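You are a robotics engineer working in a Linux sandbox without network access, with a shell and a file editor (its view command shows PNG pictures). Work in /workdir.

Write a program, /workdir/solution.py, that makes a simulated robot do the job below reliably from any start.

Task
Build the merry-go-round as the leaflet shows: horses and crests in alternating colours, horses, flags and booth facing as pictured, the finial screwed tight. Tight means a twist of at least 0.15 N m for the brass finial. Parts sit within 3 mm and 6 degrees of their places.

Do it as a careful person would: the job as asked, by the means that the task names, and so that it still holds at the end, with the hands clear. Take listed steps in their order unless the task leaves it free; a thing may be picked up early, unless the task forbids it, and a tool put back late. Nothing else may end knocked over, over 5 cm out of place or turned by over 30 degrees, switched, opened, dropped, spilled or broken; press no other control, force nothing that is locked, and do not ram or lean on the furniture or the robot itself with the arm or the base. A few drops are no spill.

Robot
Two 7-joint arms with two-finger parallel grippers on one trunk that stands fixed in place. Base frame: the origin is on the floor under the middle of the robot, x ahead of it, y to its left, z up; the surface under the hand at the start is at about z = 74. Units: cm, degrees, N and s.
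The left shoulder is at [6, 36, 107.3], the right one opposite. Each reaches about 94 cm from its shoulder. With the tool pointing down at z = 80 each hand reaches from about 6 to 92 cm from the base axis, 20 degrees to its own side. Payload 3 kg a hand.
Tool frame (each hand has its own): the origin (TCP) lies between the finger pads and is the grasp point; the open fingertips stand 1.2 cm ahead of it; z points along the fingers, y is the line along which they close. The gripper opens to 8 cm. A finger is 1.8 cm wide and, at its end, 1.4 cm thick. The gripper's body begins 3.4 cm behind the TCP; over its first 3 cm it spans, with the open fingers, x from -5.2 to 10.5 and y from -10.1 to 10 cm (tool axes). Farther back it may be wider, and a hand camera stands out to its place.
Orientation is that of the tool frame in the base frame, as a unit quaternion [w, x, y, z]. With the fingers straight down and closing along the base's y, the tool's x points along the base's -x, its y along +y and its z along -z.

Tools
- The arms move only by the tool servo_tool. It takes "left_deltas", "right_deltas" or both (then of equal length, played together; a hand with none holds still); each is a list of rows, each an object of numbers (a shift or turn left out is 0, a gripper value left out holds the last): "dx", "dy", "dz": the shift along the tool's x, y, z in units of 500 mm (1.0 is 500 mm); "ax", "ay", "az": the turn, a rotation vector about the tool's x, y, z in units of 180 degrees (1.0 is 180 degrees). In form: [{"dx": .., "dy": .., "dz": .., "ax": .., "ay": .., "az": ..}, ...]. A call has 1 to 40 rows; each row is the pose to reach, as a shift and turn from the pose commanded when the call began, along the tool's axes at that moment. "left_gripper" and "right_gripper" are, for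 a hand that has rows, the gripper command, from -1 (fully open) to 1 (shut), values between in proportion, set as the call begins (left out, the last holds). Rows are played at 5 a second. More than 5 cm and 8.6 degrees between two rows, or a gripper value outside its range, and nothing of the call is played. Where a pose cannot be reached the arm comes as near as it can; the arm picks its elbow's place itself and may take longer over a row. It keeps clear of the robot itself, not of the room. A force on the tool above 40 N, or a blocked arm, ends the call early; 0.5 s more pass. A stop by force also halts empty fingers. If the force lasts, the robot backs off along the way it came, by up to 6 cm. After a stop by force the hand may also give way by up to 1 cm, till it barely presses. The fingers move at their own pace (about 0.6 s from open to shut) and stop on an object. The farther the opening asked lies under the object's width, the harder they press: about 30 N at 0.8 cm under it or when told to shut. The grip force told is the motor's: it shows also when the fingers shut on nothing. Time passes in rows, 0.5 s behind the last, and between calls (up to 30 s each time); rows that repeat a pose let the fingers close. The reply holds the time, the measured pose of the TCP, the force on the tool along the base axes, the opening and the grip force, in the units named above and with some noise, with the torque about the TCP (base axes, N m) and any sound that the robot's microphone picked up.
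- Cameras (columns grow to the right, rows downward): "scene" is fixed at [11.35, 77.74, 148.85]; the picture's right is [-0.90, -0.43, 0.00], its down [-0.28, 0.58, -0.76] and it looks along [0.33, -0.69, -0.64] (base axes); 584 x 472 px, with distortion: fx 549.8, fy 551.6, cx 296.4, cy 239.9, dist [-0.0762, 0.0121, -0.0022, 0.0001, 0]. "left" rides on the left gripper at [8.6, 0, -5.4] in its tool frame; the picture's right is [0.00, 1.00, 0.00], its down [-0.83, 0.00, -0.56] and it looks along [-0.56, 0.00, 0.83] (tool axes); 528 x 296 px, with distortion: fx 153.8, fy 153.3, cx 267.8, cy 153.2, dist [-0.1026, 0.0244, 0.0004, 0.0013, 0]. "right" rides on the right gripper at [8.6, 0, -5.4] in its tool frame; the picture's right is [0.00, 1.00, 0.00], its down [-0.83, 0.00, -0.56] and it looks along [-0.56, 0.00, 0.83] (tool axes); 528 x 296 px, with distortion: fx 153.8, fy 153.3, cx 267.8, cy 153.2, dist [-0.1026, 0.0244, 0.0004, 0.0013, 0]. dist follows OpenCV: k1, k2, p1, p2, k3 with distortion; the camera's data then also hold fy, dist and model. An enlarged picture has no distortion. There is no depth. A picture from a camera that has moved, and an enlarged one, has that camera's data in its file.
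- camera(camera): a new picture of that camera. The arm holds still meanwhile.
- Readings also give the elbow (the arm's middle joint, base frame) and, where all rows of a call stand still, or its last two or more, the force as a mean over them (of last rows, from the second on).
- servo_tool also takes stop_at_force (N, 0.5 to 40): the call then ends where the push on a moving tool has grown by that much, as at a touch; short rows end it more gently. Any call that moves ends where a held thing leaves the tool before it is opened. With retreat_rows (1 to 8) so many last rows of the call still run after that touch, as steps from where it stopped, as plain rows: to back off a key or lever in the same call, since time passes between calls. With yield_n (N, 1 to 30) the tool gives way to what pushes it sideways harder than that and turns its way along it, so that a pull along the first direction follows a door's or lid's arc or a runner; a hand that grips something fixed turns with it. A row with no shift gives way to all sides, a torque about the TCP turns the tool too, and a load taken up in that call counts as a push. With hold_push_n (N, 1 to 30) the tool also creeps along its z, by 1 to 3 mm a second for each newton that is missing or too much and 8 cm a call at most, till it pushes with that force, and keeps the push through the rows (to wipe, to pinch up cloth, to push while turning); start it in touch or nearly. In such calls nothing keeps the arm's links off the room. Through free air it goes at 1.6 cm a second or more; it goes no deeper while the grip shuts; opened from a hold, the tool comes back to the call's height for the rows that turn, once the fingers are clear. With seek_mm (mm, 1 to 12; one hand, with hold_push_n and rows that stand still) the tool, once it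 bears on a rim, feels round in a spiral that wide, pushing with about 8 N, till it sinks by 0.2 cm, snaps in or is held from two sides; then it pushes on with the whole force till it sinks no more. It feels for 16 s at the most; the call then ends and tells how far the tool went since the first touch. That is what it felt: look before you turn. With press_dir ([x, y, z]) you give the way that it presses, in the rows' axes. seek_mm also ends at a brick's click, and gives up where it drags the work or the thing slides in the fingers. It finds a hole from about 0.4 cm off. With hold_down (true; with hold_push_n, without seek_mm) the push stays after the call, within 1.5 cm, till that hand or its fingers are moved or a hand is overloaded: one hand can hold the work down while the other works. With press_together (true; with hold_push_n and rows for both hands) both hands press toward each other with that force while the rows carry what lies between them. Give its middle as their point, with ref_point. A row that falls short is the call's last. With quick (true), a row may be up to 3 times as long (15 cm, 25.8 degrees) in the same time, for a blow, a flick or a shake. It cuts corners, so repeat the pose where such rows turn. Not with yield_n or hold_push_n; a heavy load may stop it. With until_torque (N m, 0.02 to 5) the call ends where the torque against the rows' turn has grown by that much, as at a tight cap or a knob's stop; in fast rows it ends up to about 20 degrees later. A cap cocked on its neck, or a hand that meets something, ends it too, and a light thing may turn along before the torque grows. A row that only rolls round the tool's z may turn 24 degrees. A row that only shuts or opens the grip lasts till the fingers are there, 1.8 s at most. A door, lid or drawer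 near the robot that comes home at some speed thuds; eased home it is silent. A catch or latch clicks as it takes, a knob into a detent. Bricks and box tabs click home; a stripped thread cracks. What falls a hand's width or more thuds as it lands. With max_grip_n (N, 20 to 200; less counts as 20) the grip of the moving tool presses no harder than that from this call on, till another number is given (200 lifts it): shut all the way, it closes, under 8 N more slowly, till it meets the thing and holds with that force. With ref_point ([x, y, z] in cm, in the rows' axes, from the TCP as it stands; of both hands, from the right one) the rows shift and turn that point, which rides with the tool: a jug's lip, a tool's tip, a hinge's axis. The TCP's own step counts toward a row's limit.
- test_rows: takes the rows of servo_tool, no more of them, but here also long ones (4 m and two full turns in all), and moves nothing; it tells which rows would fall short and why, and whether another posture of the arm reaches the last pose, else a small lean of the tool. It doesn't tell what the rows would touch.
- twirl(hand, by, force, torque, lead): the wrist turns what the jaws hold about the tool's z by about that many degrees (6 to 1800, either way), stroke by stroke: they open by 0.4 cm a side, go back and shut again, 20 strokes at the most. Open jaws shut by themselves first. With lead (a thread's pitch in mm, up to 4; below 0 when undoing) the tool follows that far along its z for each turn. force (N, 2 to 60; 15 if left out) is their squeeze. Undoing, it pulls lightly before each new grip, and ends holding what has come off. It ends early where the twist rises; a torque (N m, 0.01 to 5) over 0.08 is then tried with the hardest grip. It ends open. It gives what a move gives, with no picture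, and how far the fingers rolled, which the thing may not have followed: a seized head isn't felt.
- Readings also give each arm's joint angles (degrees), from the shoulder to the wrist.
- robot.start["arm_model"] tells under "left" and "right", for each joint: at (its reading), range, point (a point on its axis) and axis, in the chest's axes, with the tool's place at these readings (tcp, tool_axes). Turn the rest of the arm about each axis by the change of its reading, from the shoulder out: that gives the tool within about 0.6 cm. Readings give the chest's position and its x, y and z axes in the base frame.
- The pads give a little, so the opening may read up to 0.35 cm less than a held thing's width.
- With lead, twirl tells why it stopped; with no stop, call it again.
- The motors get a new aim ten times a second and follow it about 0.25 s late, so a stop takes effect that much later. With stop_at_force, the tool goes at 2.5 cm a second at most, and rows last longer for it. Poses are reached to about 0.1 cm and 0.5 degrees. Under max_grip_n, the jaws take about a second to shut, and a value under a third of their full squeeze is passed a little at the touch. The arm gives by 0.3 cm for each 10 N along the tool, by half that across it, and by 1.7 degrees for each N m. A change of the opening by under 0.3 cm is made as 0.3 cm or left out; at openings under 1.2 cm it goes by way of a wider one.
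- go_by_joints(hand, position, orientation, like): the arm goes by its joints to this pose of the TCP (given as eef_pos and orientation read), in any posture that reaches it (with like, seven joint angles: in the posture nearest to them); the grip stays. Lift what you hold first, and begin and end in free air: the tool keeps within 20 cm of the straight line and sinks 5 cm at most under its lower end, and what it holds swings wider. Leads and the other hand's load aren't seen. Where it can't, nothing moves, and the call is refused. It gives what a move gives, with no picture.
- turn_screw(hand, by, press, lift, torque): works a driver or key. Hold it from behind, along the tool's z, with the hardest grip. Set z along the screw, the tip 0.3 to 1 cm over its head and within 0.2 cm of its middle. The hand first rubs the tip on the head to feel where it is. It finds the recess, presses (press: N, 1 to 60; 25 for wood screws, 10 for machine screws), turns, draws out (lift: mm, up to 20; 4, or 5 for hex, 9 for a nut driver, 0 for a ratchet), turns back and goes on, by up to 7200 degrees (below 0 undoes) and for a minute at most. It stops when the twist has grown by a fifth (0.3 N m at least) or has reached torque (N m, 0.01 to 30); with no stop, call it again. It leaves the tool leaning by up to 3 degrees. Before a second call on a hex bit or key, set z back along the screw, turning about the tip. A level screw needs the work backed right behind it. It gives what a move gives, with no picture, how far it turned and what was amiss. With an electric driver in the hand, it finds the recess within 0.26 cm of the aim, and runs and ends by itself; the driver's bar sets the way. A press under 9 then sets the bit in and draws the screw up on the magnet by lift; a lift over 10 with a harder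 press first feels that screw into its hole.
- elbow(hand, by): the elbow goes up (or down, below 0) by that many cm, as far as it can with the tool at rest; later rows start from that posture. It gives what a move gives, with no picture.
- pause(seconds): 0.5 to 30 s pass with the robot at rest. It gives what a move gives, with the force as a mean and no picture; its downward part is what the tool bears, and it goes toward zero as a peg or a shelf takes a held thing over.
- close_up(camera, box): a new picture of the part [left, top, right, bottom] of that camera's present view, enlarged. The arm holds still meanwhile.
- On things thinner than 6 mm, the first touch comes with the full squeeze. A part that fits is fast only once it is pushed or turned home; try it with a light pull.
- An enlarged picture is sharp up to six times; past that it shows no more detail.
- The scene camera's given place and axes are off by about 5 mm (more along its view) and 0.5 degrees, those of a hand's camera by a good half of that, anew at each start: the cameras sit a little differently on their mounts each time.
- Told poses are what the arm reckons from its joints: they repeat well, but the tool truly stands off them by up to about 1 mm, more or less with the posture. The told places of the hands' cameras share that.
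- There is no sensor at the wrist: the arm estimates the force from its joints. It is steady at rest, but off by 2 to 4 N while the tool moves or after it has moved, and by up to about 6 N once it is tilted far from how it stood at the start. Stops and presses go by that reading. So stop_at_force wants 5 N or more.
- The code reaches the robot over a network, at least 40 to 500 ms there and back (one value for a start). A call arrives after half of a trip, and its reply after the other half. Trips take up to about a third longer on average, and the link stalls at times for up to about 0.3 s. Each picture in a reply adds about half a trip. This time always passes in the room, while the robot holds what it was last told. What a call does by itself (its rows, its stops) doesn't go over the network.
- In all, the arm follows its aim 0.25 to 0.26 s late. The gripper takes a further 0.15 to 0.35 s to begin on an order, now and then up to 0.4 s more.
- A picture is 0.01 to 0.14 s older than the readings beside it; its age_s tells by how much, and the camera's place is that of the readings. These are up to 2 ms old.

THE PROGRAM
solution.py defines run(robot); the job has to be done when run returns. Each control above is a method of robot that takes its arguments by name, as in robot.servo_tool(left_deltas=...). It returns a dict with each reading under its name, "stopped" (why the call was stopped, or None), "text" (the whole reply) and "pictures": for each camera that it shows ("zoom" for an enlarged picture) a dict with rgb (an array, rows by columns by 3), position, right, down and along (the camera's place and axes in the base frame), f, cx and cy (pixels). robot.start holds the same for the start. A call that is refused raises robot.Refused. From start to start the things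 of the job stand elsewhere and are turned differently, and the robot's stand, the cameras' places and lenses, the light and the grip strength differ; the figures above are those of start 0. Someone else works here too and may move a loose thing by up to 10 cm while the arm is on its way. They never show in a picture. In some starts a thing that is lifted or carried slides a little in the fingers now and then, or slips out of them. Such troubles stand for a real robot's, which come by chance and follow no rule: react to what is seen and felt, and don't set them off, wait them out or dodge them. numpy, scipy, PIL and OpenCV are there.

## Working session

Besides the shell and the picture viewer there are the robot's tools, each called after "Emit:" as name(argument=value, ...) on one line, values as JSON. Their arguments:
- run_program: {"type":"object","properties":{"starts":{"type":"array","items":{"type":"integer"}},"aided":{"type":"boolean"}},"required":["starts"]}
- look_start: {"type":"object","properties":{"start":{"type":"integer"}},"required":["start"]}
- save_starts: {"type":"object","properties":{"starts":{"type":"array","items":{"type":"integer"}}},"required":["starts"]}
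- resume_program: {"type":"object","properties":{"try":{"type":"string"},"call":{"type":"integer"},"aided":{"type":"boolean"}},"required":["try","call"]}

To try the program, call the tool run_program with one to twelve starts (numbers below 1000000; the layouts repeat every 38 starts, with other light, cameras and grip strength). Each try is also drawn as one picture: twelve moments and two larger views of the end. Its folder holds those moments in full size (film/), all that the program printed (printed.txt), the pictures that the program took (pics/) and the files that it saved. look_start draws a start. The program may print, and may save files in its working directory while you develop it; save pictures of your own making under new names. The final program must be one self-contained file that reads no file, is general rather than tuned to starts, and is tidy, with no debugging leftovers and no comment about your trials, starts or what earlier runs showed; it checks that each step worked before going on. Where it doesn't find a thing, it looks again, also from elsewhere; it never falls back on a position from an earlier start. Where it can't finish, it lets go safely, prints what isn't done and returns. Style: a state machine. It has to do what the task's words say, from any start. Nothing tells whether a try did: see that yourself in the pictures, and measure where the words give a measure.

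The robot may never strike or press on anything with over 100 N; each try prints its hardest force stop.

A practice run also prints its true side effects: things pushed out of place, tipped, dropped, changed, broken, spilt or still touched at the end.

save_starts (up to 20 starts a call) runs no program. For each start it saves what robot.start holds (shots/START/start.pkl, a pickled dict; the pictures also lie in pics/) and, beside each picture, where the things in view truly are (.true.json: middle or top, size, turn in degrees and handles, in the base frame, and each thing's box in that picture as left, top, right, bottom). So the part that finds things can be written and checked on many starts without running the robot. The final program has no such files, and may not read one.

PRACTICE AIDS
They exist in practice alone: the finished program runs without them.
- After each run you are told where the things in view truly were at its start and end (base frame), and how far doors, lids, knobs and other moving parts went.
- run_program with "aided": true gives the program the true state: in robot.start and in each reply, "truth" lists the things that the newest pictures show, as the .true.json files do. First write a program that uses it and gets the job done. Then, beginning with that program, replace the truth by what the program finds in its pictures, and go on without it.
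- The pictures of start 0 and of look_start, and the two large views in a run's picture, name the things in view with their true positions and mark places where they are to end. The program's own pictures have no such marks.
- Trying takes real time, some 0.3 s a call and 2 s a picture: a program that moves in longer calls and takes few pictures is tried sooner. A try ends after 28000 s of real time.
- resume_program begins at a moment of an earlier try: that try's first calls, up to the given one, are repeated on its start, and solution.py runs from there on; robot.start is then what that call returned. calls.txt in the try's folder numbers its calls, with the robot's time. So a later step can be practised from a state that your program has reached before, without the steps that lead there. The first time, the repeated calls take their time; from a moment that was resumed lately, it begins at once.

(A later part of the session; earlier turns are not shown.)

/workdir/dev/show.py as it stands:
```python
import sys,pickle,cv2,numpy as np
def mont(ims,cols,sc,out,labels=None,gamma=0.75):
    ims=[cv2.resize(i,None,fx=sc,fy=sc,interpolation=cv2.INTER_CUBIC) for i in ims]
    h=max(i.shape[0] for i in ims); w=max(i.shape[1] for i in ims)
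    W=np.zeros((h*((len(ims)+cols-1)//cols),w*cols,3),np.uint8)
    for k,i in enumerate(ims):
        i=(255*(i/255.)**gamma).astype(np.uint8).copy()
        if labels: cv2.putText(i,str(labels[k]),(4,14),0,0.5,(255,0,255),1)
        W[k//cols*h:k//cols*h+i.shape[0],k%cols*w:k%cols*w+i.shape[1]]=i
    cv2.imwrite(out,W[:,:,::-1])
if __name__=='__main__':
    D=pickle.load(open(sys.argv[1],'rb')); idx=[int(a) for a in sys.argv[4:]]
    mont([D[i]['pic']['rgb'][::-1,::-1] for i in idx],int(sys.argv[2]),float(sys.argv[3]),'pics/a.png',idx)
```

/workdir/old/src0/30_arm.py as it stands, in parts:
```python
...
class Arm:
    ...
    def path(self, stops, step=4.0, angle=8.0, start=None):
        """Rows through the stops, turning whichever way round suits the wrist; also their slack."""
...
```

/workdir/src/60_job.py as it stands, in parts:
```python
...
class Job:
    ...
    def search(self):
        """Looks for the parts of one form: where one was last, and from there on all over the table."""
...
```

Emit:
run_program(starts=[247,249], aided=true)

```text
start 247: the program ran to its end; ended at 1291 s after 726 calls; force stops 0; side effects: none; picture: runs/046_start247/film.png
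truly, at the start (base frame, cm): fairground plinth middle [65.6, -3.4, 76.9], turned 3.0 degrees; round platform middle [71.1, 36.4, 75.8], turned -80.0 degrees; carousel horse middle [56.4, 40.3, 78.6], turned -86.0 degrees; carousel horse middle [51.7, 32.9, 78.6], turned -86.0 degrees; carousel horse middle [74.8, 22.6, 78.6], turned -86.0 degrees; carousel horse middle [51.2, 39.9, 78.6], turned -86.0 degrees; carousel horse middle [70.2, 22.3, 78.6], turned -86.0 degrees; carousel horse middle [65.6, 21.9, 78.6], turned -86.0 degrees; centre column middle [49.9, -34.3, 80.3], turned 154.0 degrees; upper deck middle [72.2, -42.1, 75.5], turned 112.0 degrees; painted crest middle [49.8, -26.3, 76.3], turned -83.0 degrees; painted crest middle [54.4, -25.7, 76.3], turned -83.0 degrees; painted crest middle [63.5, -24.6, 76.3], turned -83.0 degrees; painted crest middle [58.9, -25.2, 76.3], turned -83.0 degrees; painted crest middle [68.1, -24.0, 76.3], turned -83.0 degrees; painted crest middle [72.6, -23.5, 76.3], turned -83.0 degrees
truly, at the end (base frame, cm): fairground plinth middle [61.7, -1.4, 76.9], turned -90.0 degrees; round platform middle [63.4, -1.4, 77.3], turned -90.0 degrees; carousel horse middle [66.2, -6.0, 80.7], turned 30.0 degrees; carousel horse middle [60.8, -6.1, 80.7], turned -30.0 degrees; carousel horse middle [66.0, 3.4, 80.7], turned 150.0 degrees; carousel horse middle [60.6, 3.2, 80.7], turned -150.0 degrees; carousel horse middle [58.0, -1.5, 80.7], turned -90.0 degrees; carousel horse middle [68.8, -1.2, 80.7], turned 90.0 degrees; centre column middle [63.4, -1.4, 84.0], turned 149.0 degrees; upper deck middle [63.4, -1.4, 85.6], turned 89.0 degrees; painted crest middle [66.9, 4.5, 86.9], turned 149.0 degrees; painted crest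 middle [70.2, -1.4, 86.9], turned -91.0 degrees; painted crest middle [66.8, -7.3, 86.9], turned -151.0 degrees; painted crest middle [60.1, 4.6, 86.9], turned -151.0 degrees; painted crest middle [56.6, -1.3, 86.9], turned -91.0 degrees; painted crest middle [59.9, -7.2, 86.9], turned 149.0 degrees
The merry-go-round is built and its finial is tight.
seated 20 attempts 21111111111111112111 pinches 00000000010100000000 calls 726 real 1185 cpu 209 MB 298

start 249: the program ran to its end; ended at 1539 s after 796 calls; force stops 0; side effects: none; picture: runs/046_start249/film.png
truly, at the start (base frame, cm): fairground plinth middle [62.5, -0.2, 76.9], turned -138.0 degrees; round platform middle [76.5, 40.7, 75.8], turned 24.0 degrees; carousel horse middle [58.6, 39.4, 78.6], turned -92.0 degrees; carousel horse middle [53.2, 32.6, 78.6], turned -92.0 degrees; carousel horse middle [75.0, 19.9, 78.6], turned -92.0 degrees; carousel horse middle [53.4, 39.6, 78.6], turned -92.0 degrees; carousel horse middle [70.4, 20.0, 78.6], turned -92.0 degrees; carousel horse middle [65.8, 20.2, 78.6], turned -92.0 degrees; centre column middle [58.4, -32.9, 80.3], turned -22.0 degrees; upper deck middle [73.8, -42.1, 75.5], turned 10.0 degrees; painted crest middle [52.5, -23.2, 76.3], turned -90.0 degrees; painted crest middle [57.1, -23.2, 76.3], turned -90.0 degrees; painted crest middle [66.3, -23.2, 76.3], turned -90.0 degrees; painted crest middle [61.7, -23.2, 76.3], turned -90.0 degrees; painted crest middle [70.9, -23.2, 76.3], turned -90.0 degrees; painted crest middle [75.5, -23.2, 76.3], turned -90.0 degrees
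truly, at the end (base frame, cm): fairground plinth middle [62.5, -0.3, 76.9], turned -91.0 degrees; round platform middle [64.1, -0.4, 77.3], turned 29.0 degrees; carousel horse middle [66.8, 4.3, 80.7], turned 149.0 degrees; carousel horse middle [69.5, -0.4, 80.7], turned 89.0 degrees; carousel horse middle [66.9, -5.1, 80.7], turned 29.0 degrees; carousel horse middle [61.4, 4.3, 80.7], turned -151.0 degrees; carousel horse middle [58.8, -0.4, 80.7], turned -91.0 degrees; carousel horse middle [61.5, -5.1, 80.7], turned -30.0 degrees; centre column middle [64.2, -0.3, 84.0], turned -30.0 degrees; upper deck middle [64.2, -0.3, 85.6], turned 30.0 degrees; painted crest middle [67.5, 5.6, 86.9], turned 150.0 degrees; painted crest middle [70.9, -0.3, 86.9], turned -90.0 degrees; painted crest middle [67.6, -6.2, 86.9], turned -150.0 degrees; painted crest middle [60.7, 5.5, 86.9], turned -150.0 degrees; painted crest middle [57.4, -0.4, 86.9], turned -89.0 degrees; painted crest middle [60.8, -6.2, 86.9], turned 151.0 degrees
The merry-go-round is built and its finial is tight.
seated 20 attempts 21112111111111113111 pinches 00000000000000000000 calls 796 real 1410 cpu 311 MB 297
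```

```bash
cd /workdir && cp dev/final_045.py solution.py && ls runs/045_start247/pics | head -5 && cat runs/045_start247/pics/$(ls runs/045_start247/pics | grep json | sed -n 10p) | tr -d ' \n' | cut -c1-500; echo; cat dev/pm.py | head -20; python - <<'E'
import json,glob,numpy as np
calls=[l.split() for l in open('runs/045_start247/calls.txt')]
pics=sorted(glob.glob('runs/045_start247/pics/*.json'))
print(len(pics),pics[:6])
E
```

```text
000_left.json
000_left.png
000_right.json
000_right.png
000_scene.json
{"position":[64.26,-16.76,96.66],"right":[-0.9961,0.0887,-0.0004],"down":[0.0731,0.8239,0.562],"along":[0.0502,0.5597,-0.8271],"f":320.0,"cx":288.0,"cy":193.0,"age_s":0.041}

"""pm.py RUN n n n: montage of a try's own pictures"""
import sys,glob,cv2
from show import mont
r=sys.argv[1]; ims=[]
for n in sys.argv[2:]:
    f=sorted(glob.glob('/workdir/runs/%s/pics/%03d_*.png'%(r,int(n))))[0]; ims.append(cv2.resize(cv2.imread(f)[::-1,::-1,::-1],(528,296)))
mont(ims,3,1,'/workdir/pics/a.png',sys.argv[2:])
263 ['runs/045_start247/pics/000_left.json', 'runs/045_start247/pics/000_right.json', 'runs/045_start247/pics/000_scene.json', 'runs/045_start247/pics/006_zoom.json', 'runs/045_start247/pics/010_zoom.json', 'runs/045_start247/pics/013_zoom.json']
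```

```bash
cd /workdir && python - <<'E'
import json,glob,numpy as np,re
calls=[l.split() for l in open('runs/045_start247/calls.txt')]
pics=[p for p in sorted(glob.glob('runs/045_start247/pics/*.json'),key=lambda p:int(re.search(r'/(\d+)_',p)[1])) if '/000_' not in p]
it=iter(pics); out=[]; cur=''; t0=0
for n,t,_,name in calls:
    dt=float(t)-t0; t0=float(t)
    if name=='servo_tool': cur+='%d.'%round(dt)
    elif name=='test_rows': cur+='t'
    elif name=='go_by_joints': cur+='G'
    else:
        p=next(it); j=json.load(open(p)); 
        out.append('%s[%s|%s %d,%d,%d]'%(cur,n,re.search(r'/(\d+)_',p)[1],*np.round(j['position']))); cur=''
print(' '.join(out[44:]))
E
```

```text
t3.[120|045 58,-33,91] t3.[123|045 53,-17,89] t2.[126|045 41,-41,80] 2.[128|045 50,-53,93] 1.6.2.3.[133|045 53,23,96] t4.[136|045 54,7,102] 4.[138|045 57,13,102] 2.2.2.[142|045 40,-4,81] t4.[145|045 64,-7,96] 2.[147|045 70,9,85] 2.3.2.2.[152|045 47,1,91] t2.[155|045 43,39,88] 4.[157|045 56,8,96] 2.2.2.[161|045 69,-54,80] t3.[164|045 56,8,96] 2.[166|045 50,2,95] 2.3.2.2.[171|045 69,3,96] t3.[174|045 54,7,96] 4.[176|045 65,35,86] 2.2.2.[180|045 36,-17,101] t2.2.t3.[186|045 52,-2,84] [187|045 54,-7,95] t3.[190|045 54,-11,91] [191|045 66,22,88] t3.[194|045 54,-11,93] [195|045 52,1,101] t3.[198|045 57,22,93] [199|045 47,31,101] t3.[202|045 66,22,93] t3.[205|045 54,4,102] t3.[208|045 41,-34,94] 8.2.[211|045 54,13,93] 1.1.2.t3.[217|045 49,-18,83] 8.2.1.[221|045 42,39,93] 2.2.2.[225|045 48,6,101] t4.[228|045 71,-15,86] 2.[230|045 52,3,98] 1.2.2.3.[235|045 65,35,88] t3.[238|045 48,-54,101] 4.[240|045 57,5,107] 2.2.2.[244|045 48,22,84] t5.3.[248|045 42,-47,77] 3.[250|045 52,1,98] 2.3.2.3.[255|045 56,-22,91] t5.4.[259|045 64,-43,82] 4.[261|045 68,-11,93] 2.2.2.[265|045 51,-13,103] t5.2.[269|045 39,8,101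] 2.[271|045 48,47,101] 2.3.2.3.[276|045 57,5,100] t4.[279|045 68,-7,95] 8.2.1.[283|045 59,-30,90] 2.2.2.[287|045 47,-56,101] t5.[290|045 66,6,87] 2.[292|045 41,8,81] 2.3.2.2.[297|045 60,-38,82] t6.[300|045 52,-1,97] 4.[302|045 53,23,96] 2.2.2.[306|045 48,-18,89] t3.[309|045 64,10,97] 3.[311|045 75,1,93] 2.3.2.2.[316|045 62,-16,86] t5.[319|045 41,1,81] t4.[322|045 56,11,97] t3.[325|045 75,1,95] t5.Gt5.[331|045 55,17,105] t4.[334|045 50,3,99] t3.[337|045 58,-17,86] t4.[340|045 57,-8,101] 4.[342|045 55,17,94] 2.2.2.[346|045 43,32,91] t5.[349|045 67,-16,86] 2.[351|045 53,-17,86] 1.3.1.2.[356|045 38,8,85] t5.Gt4.[362|045 56,-3,92] 4.[364|045 29,-40,101] 2.2.2.[368|045 69,3,96] t4.[371|045 62,22,94] t2.[374|045 55,8,96] t3.[377|045 71,-15,89] 2.[379|045 44,-18,101] 1.8.2.2.[384|045 39,-47,81] t4.[387|045 67,-10,87] 4.[389|045 48,40,94] 2.2.2.[393|045 53,-20,96] t6.1.[397|045 48,-54,101] 2.[399|045 55,21,101] 1.3.2.3.[404|045 53,-33,102] t5.2.[408|045 57,-8,101] 4.[410|045 53,23,93] 2.2.2.[414|045 54,7,96] t4.[417|045 50,3,96] 2.[419|045 56,11,99] 2.2.2.3.[424|045 56,9,90] t4.[427|045 70,9,88] 4.[429|045 37,-5,93] 2.2.2.[433|045 75,-48,91] t5.[436|045 56,11,95] 2.[438|045 29,-40,101] 2.3.2.3.[443|045 68,36,91] t5.[446|045 47,-46,76] 4.[448|045 53,27,102] 2.2.2.[452|045 58,-17,89] t5.[455|045 52,3,100] 2.[457|045 64,-43,85] 2.3.1.2.[462|045 62,-16,83] t5.t4.[467|045 50,-1,99] 3.[469|045 43,32,93] 2.1.2.1.2.[475|045 58,-17,83] t4.t5.[480|045 47,1,96] 4.[482|045 35,-33,101] 2.2.2.[486|045 50,-1,97] t6.1.[490|045 52,1,88] 2.[492|045 47,31,101] 2.3.1.2.[497|045 50,-1,95] t5.2.[501|045 41,1,78] 4.[503|045 54,4,102] 2.2.2.[507|045 55,-15,93] t4.[510|045 50,2,100] 2.[512|045 69,3,96] 2.3.2.3.[517|045 57,-9,97] t5.t4.[522|045 52,1,94] 4.[524|045 53,-17,83] 2.2.2.[528|045 54,-11,95] t3.[531|045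 55,21,101] t3.[534|045 41,9,81] t2.[537|045 47,1,93] 2.[539|045 38,-42,82] 2.7.2.2.[544|045 37,-5,96] t4.t7.[549|045 57,21,87] t4.[552|045 52,3,98] t5.4.[556|045 52,1,96] t6.[559|045 39,-4,104] [560|045 54,1,100] t3.[563|045 48,22,87] [564|045 37,-4,82] t3.[567|045 54,7,96] [568|045 65,35,91] t3.[571|045 48,-13,101] [572|045 67,-16,89] t3.[575|045 52,1,90] t3.[578|045 54,7,96] t3.Gt7.[584|045 61,16,89] 4.[586|045 35,27,101] 2.2.2.[590|045 61,-38,85] t8.3.[594|045 57,-33,91] 2.[596|045 64,-17,97] 1.2.1.3.[601|045 50,3,99] t4.[604|045 66,6,81] t5.[607|045 57,21,90] 4.[609|045 41,-34,91] 2.2.2.[613|045 64,5,89] t5.3.2.[618|045 55,8,96] 3.[620|045 69,3,99] 2.2.2.5.3.2.2.2.[629|045 68,-7,96] 2.2.5.3.2.2.2.[637|045 52,-40,91] 2.2.8.3.1.2.2.[645|045 48,47,101] 2.1.5.3.2.2.2.[653|045 54,-7,97] 2.2.6.3.1.2.2.[661|045 36,-17,101] 2.2.5.4.1.2.2.[669|045 69,4,96] 2.2.6.3.[674|045 45,-53,93] 1.[676|045 63,-43,88] 1.2.2.[680|045 75,1,91] 2.2.5.3.[685|045 56,8,96] 1.[687|045 58,-14,97] 2.2.2.[691|045 66,-26,91] 2.2.5.3.[696|045 69,3,97] 1.[698|045 71,-15,83] 2.2.2.[702|045 57,-9,99] 2.2.3.1.[707|045 54,13,91] 1.[709|045 62,-16,89] 1.2.2.[713|045 44,-18,101] 2.2.7.3.[718|045 43,32,88] 1.[720|045 65,-6,96] [721|045 68,37,89] 1.[723|045 52,-2,87] 1.[725|045 67,-13,90] 2.2.[728|045 47,-35,102] t5.Gt4.[734|045 69,3,96] t4.[737|045 44,-47,92] t4.4.[741|045 48,22,90] 2.2.2.[745|045 58,-6,90] t6.[748|045 62,22,91] 3.[750|045 58,8,97] 2.3.2.2.3.[756|045 47,-35,102] t4.[759|045 68,-11,91] t4.[762|045 57,-3,100] t4.4.[766|045 37,5,101] 2.2.2.[770|045 54,13,95] t4.[773|045 68,-7,99] 3.[775|045 61,-39,88] 2.3.2.3.[780|045 41,-41,77] t4.[783|045 71,19,85] t4.[786|045 70,12,90] t4.4.[790|045 69,3,96] 2.2.2.[794|045 55,0,102] t5.[797|045 54,-7,99] 3.[799|045 69,-50,78] 2.3.2.3.[804|045 47,-56,101] t4.[807|045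 57,13,102] t4.[810|045 35,-33,101] t4.Gt4.[816|045 62,22,88] t4.[819|045 64,-17,97] t3.[822|045 38,7,97] t4.t5.[827|045 69,-50,76] 4.[829|045 69,15,85] 3.1.2.2.3.[835|045 42,-47,80] t5.t5.[840|045 43,-47,80] 4.[842|045 53,-20,96] 3.1.2.2.2.[848|045 48,40,88] t3.[851|045 68,37,86] t5.[854|045 49,-29,91] t3.[857|045 53,27,102] t4.t4.[862|045 53,-20,93] t4.[865|045 69,3,96] t3.[868|045 63,35,88]
```

```bash
cd /workdir && sed -n 205,224p runs/045_start247/calls.txt | tr '\n' ';'; echo; ls runs/045_start247/pics | grep png | grep -E "^(1[78]|2[012])" | tr '\n' ' '
```

```text
205 327.9 s close_up;206 330.4 s test_rows;207 333.7 s servo_tool;208 333.8 s close_up;209 341.8 s servo_tool;210 343.7 s servo_tool;211 343.8 s close_up;212 345.1 s servo_tool;213 346.2 s servo_tool;214 348.6 s servo_tool;215 351.4 s test_rows;216 354.3 s servo_tool;217 354.4 s close_up;218 362.1 s servo_tool;219 363.8 s servo_tool;220 364.8 s servo_tool;221 364.8 s close_up;222 367.0 s servo_tool;223 369.0 s servo_tool;224 370.5 s servo_tool;
171_zoom.png 177_zoom.png 180_zoom.png 183_zoom.png 187_zoom.png 201_zoom.png 203_zoom.png 208_zoom.png 214_zoom.png 215_left.png 218_zoom.png 219_left.png 223_zoom.png 224_left.png 227_zoom.png 228_left.png 
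```

```bash
cd /workdir && python - <<'E'
import glob,re,os
calls=[l.split() for l in open('runs/045_start247/calls.txt')]
pics=sorted((p for p in glob.glob('runs/045_start247/pics/*.png') if not os.path.basename(p).startswith('000_')),key=lambda p:int(os.path.basename(p).split('_')[0]))
pc=[c[0] for c in calls if c[3] in('camera','close_up')]
m=dict(zip(pc,pics))
print([(k,os.path.basename(m[k])) for k in ('176','180','208','211','217','221','225')])
open('/tmp/sel','w').write(' '.join(os.path.basename(m[k]).split('_')[0] for k in ('180','208','211','217','221','225')))
E
cd dev && python pm.py 045_start247 $(cat /tmp/sel)
```

```text
[('176', '203_zoom.png'), ('180', '208_zoom.png'), ('208', '238_zoom.png'), ('211', '242_zoom.png'), ('217', '248_zoom.png'), ('221', '253_zoom.png'), ('225', '257_zoom.png')]
```

View /workdir/pics/a.png

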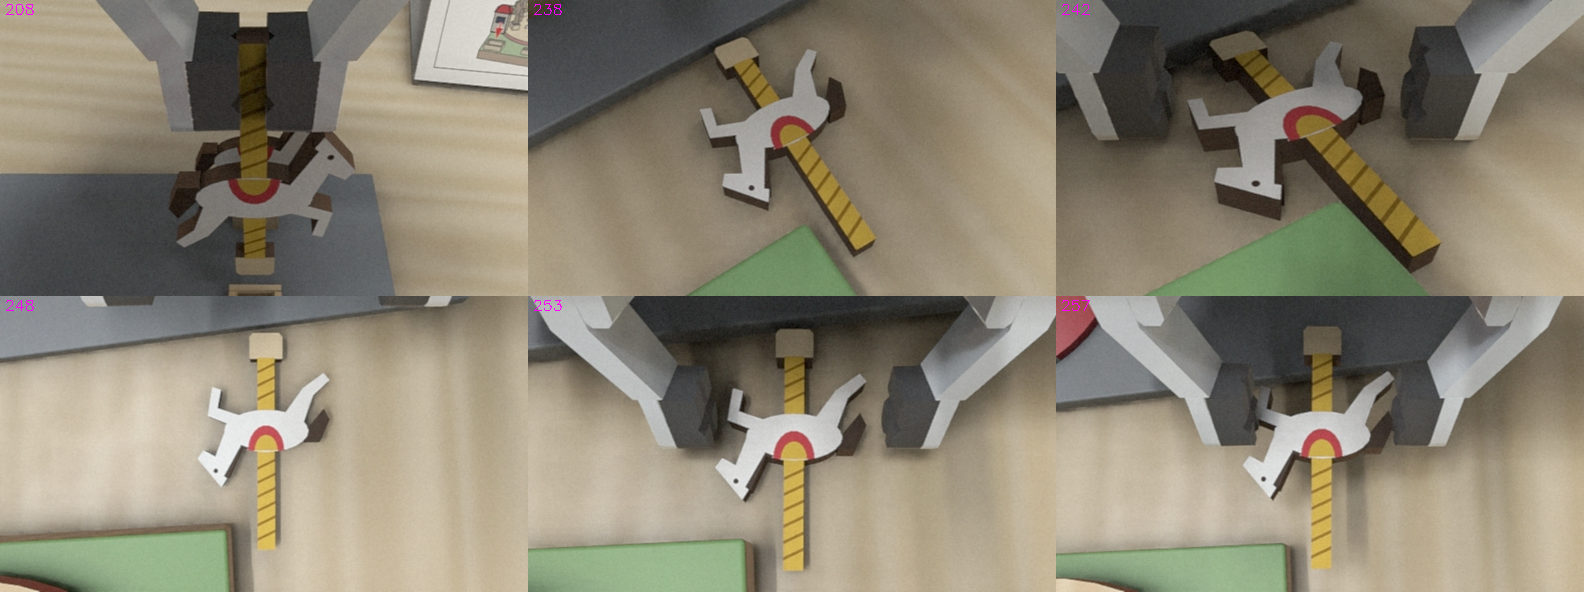

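```bash
cd /workdir && cat > solution.py <<'E'
def run(robot):
    s = robot.start
    print(s.get("stopped"), s.get("left_force"), s.get("left_finger_gap"), s.get("left_eef_pos"))
    print([l for l in s.get("text", "").split("\n") if not l.startswith(("left_", "right_", "chest"))][:6])
E
cat dev/h_drag.py; for s in 240 241 242 243 244 245 246 247 248 249 250 251; do echo -n "$s:$(grep -c ' camera' runs/045_start$s/calls.txt) "; done
```

```text
def go(job,state,until=State.PLAN):
    while state is not until:
        log(state.name,'call',job.robot.n); STATE[0]=state.name
        try: state=getattr(job,state.name.lower())()
        except Dropped: state=State.RECOVER
def hook(job,state):
    go(job,state); W=job.world
    for kind in (CRESTS[0],HORSES[0],FLAG):
        P=Planner(W,job.arms.values(),[],False); pl=job.plinth.thing; side=-1 if kind.holder is not HORSE_HOLDER else 1
        places=[pl.middle*(1,1,0)+(x,side*y,0) for x in (-6,0,6) for y in (13,30,34)]
        seats=[(open_seat(kind,standing(*p[:2],W.level(p),yaw),kind.rests()[1]),3*(W.level(p)>W.table)) for p in places for yaw in (0,90,180,270)]
        seats=[(s,c) for s,c in seats if Room(W).tree.query(carry(s.pose,kind.shape.skin))[0].min()>1 and np.ptp(W.level(carry(s.pose,kind.shape.skin)))==0]
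        job.move=P.choose(job.free(kind),seats,True)
        if not job.move: print(kind.name,'no lay'); continue
        th=job.move.thing; go(job,State.APPROACH)
        for k in range(2):
            job.move=Planner(W,job.arms.values(),[],False).drag(th)
            if not job.move: print(kind.name,'no drag',th.middle,tilt_of(th.pose)); break
            m=job.move; p0=th.pose; want=(m.place-m.pick)[:2,3]; go(job,State.APPROACH)
            print(kind.name,'z %.1f'%th.middle[2],'lean %.0f'%(180-tilt_of(m.pick)),'want',want.round(1),'got',(th.pose-p0)[:2,3].round(1),'turned %.0f'%apart(p0,th.pose)[1])
    return State.DONE
240:8 241:12 242:8 243:20 244:12 245:8 246:8 247:20 248:8 249:44 250:8 251:8 
```

Emit:
resume_program(try="045_start247", call=212)

```text
start 247: the program ran to its end; ended at 345 s after 0 calls; force stops 1, the hardest at 40 N; side effects: none; picture: runs/047_start247/film.png
truly, at the start (base frame, cm): fairground plinth middle [65.6, -3.4, 76.9], turned 3.0 degrees; round platform middle [71.1, 36.4, 75.8], turned -80.0 degrees; carousel horse middle [56.4, 40.3, 78.6], turned -86.0 degrees; carousel horse middle [51.7, 32.9, 78.6], turned -86.0 degrees; carousel horse middle [74.8, 22.6, 78.6], turned -86.0 degrees; carousel horse middle [51.2, 39.9, 78.6], turned -86.0 degrees; carousel horse middle [70.2, 22.3, 78.6], turned -86.0 degrees; carousel horse middle [65.6, 21.9, 78.6], turned -86.0 degrees; centre column middle [49.9, -34.3, 80.3], turned 154.0 degrees; upper deck middle [72.2, -42.1, 75.5], turned 112.0 degrees; painted crest middle [49.8, -26.3, 76.3], turned -83.0 degrees; painted crest middle [54.4, -25.7, 76.3], turned -83.0 degrees; painted crest middle [63.5, -24.6, 76.3], turned -83.0 degrees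; painted crest middle [58.9, -25.2, 76.3], turned -83.0 degrees; painted crest middle [68.1, -24.0, 76.3], turned -83.0 degrees; painted crest middle [72.6, -23.5, 76.3], turned -83.0 degrees
truly, at the end (base frame, cm): fairground plinth middle [59.0, 1.2, 76.9], turned -90.0 degrees; round platform middle [60.7, 1.2, 77.3], turned -90.0 degrees; carousel horse middle [55.3, 1.1, 80.7], turned -89.0 degrees; carousel horse middle [51.7, 32.9, 78.6], turned -86.0 degrees; carousel horse middle [74.8, 22.6, 78.6], turned -86.0 degrees; carousel horse middle [51.2, 39.9, 78.6], turned -86.0 degrees; carousel horse middle [70.1, 12.6, 74.3], turned 177.0 degrees; carousel horse middle [58.1, -3.5, 80.7], turned -30.0 degrees; centre column middle [49.9, -34.3, 80.3], turned 154.0 degrees; upper deck middle [72.2, -42.1, 75.5], turned 112.0 degrees; painted crest middle [49.8, -26.3, 76.3], turned -83.0 degrees; painted crest middle [54.4, -25.7, 76.3], turned -83.0 degrees; painted crest middle [63.5, -24.6, 76.3], turned -83.0 degrees; painted crest middle [58.9, -25.2, 76.3], turned -83.0 degrees; painted crest middle [68.1, -24.0, 76.3], turned -83.0 degrees; painted crest middle [72.6, -23.5, 76.3], turned -83.0 degrees
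stopped in row 1 (left hand): the force on the tool passed its limit at 40 N (the readings are from after the stop); the commanded pose is now the measured one [-2.5, -0.6, 3.2] 5.08 [70.2, 13.46, 75.22]
['clock: 345.1', "left joints allow a turn about the tool's z of: [320.0, -70.0]", 'stops so far: 1, the hardest at 40 N', 'stopped in row 1 (left hand): the force on the tool passed its limit at 40 N (the readings are from after the stop); the commanded pose is now the measured one']
```

```bash
cd /workdir && echo "{'limit':3600,'hook':'/workdir/dev/h_drag.py'}" > dev/cfg.txt && cat src/*.py dev/tail.py > solution.py; cat src/15_parts.py | sed -n 1,283p | grep -n -E "lengthwise|LIGHT_GRIP|def touches|def |FINIAL =|BOOTH =|COLUMN =" 
```

```text
5:def pointing_down(x, y, z, yaw=0.0, lean=0.0):
11:FULL_GRIP, SCREW_GRIP, LIGHT_GRIP = 200, 32, 20
25:def grips(point, width, yaws, leans=(0,), backs=(0.0,), loose=False):
31:def hub_grips(height, width, yaws):
37:def lengthwise(length):
43:def tip_depth(lean):
48:def touches(pose, spots):
55:def by_edges(x, z, width, thickness, leans, slant=0.0, loose=False):
57:    def offset(yaw, lean):
64:def anyhow(thickness, pinches, spots):
69:    return [replace(grip, cost=3.5, force=LIGHT_GRIP) for some in across + faces for grip in some]
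72:def booth_grips():
76:                 force=LIGHT_GRIP if eaves else FULL_GRIP)
81:def pole_grips(lean):
101:    def rests(self):
106:    def tumbles(self):
112:    def spun(self, pose, angle):
117:    def alike(self, pose):
120:    def mistakable(self, pose):
125:def plinth_shape():
134:def disc_shape(radius, thickness, hub_radius, height, hole, paint, socket_shape):
142:def canopy_shape():
151:def column_shape():
160:def horse_shape(coat):
174:def crest_shape(paint):
183:def flag_shape():
191:def booth_shape():
200:def finial_shape():
208:def mat_shape():
214:def leaflet_shape():
241:COLUMN = Kind("column", column_shape(), 60,
262:FINIAL = Kind("finial", finial_shape(), 30,
263:              grips((0, 0, 1.45), 2.58, range(0, 360, 30)) + lengthwise(3.3)
266:BOOTH = Kind("booth", booth_shape(), grips=booth_grips() + lengthwise(4.8),
282:def family_of(kind):
```

Emit:
run_program(starts=[247], aided=true)

```text
start 247: the program ran to its end; ended at 300 s after 155 calls; force stops 0; side effects: none; picture: runs/048_start247/film.png
truly, at the start (base frame, cm): fairground plinth middle [65.6, -3.4, 76.9], turned 3.0 degrees; round platform middle [71.1, 36.4, 75.8], turned -80.0 degrees; carousel horse middle [56.4, 40.3, 78.6], turned -86.0 degrees; carousel horse middle [51.7, 32.9, 78.6], turned -86.0 degrees; carousel horse middle [74.8, 22.6, 78.6], turned -86.0 degrees; carousel horse middle [51.2, 39.9, 78.6], turned -86.0 degrees; carousel horse middle [70.2, 22.3, 78.6], turned -86.0 degrees; carousel horse middle [65.6, 21.9, 78.6], turned -86.0 degrees; centre column middle [49.9, -34.3, 80.3], turned 154.0 degrees; upper deck middle [72.2, -42.1, 75.5], turned 112.0 degrees; painted crest middle [49.8, -26.3, 76.3], turned -83.0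 degrees; painted crest middle [54.4, -25.7, 76.3], turned -83.0 degrees; painted crest middle [63.5, -24.6, 76.3], turned -83.0 degrees; painted crest middle [58.9, -25.2, 76.3], turned -83.0 degrees; painted crest middle [68.1, -24.0, 76.3], turned -83.0 degrees; painted crest middle [72.6, -23.5, 76.3], turned -83.0 degrees
truly, at the end (base frame, cm): fairground plinth middle [65.6, -3.4, 76.9], turned 3.0 degrees; round platform middle [71.1, 36.4, 75.8], turned -80.0 degrees; carousel horse middle [50.9, 10.6, 74.3], turned -91.0 degrees; carousel horse middle [51.7, 32.9, 78.6], turned -86.0 degrees; carousel horse middle [74.8, 22.6, 78.6], turned -86.0 degrees; carousel horse middle [51.2, 39.9, 78.6], turned -86.0 degrees; carousel horse middle [70.2, 22.3, 78.6], turned -86.0 degrees; carousel horse middle [65.6, 21.9, 78.6], turned -86.0 degrees; centre column middle [49.9, -34.3, 80.3], turned 154.0 degrees; upper deck middle [72.1, -42.1, 75.5], turned 112.0 degrees; painted crest middle [49.8, -26.3, 76.3], turned -83.0 degrees; painted crest middle [54.4, -25.7, 76.3], turned -83.0 degrees; painted crest middle [63.5, -24.6, 76.3], turned -83.0 degrees; painted crest middle [59.0, -25.2, 76.3], turned -83.0 degrees; painted crest middle [68.1, -24.1, 76.3], turned -83.0 degrees; painted crest middle [72.7, -23.5, 76.3], turned -83.0 degrees
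blue crest no lay
white horse z 74.3 lean 0 want [-12.   0.] got [-10.6  -0.4] turned 1
white horse z 74.3 lean 0 want [2.  1.5] got [1.8 1.3] turned 1
flag z 74.2 lean 0 want [-16.   0.] got [-15.1   0.1] turned 1
flag z 74.2 lean 0 want [-2.  6.] got [-1.7  5.6] turned 0
Not done: platform, white horse, brown horse, white horse, brown horse, white horse, brown horse, column, upper deck, teal crest, blue crest, blue crest, teal crest, blue crest, teal crest, canopy, finial, booth, flag, flag
seated 0 attempts 00000000000000000000 pinches 00000000000000000000 calls 155 real 213 cpu 61 MB 305
```

```bash
cd /workdir && cp dev/final_045.py solution.py && python - <<'E'
import glob,os,cv2,numpy as np
rows=[]
for s in (241,243,244,247,249):
    d='runs/045_start%d/'%s
    calls=[l.split() for l in open(d+'calls.txt')]
    pics=sorted((p for p in glob.glob(d+'pics/*.png') if not os.path.basename(p).startswith('000_')),key=lambda p:int(os.path.basename(p).split('_')[0]))
    pc=[c for c in calls if c[3] in('camera','close_up')]
    cams=[i for i,c in enumerate(pc) if c[3]=='camera'][8:]
    firsts=[i for k,i in enumerate(cams) if k==0 or i-cams[k-1]>2]
    print(s,[pc[i][0] for i in firsts])
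    for i in firsts[:3 if s!=249 else 2]:
        last=i
        while last+2 in cams: last+=2
        ims=[]
        for j in (i-3,i-2,min(last+1,len(pics)-1),min(last+3,len(pics)-1)):
            im=cv2.resize(cv2.imread(pics[j])[::-1,::-1],(352,197)).copy()
            cv2.putText(im,'%d #%s'%(s,pc[j][0]),(4,16),0,0.55,(255,0,255),2); ims.append(im)
        rows.append(np.hstack(ims))
cv2.imwrite('pics/drops045.png',np.vstack(rows))
E
```

```text
241 ['201']
243 ['471', '499', '527']
244 ['332']
247 ['75', '187', '560']
249 ['64', '86', '514', '536']
```

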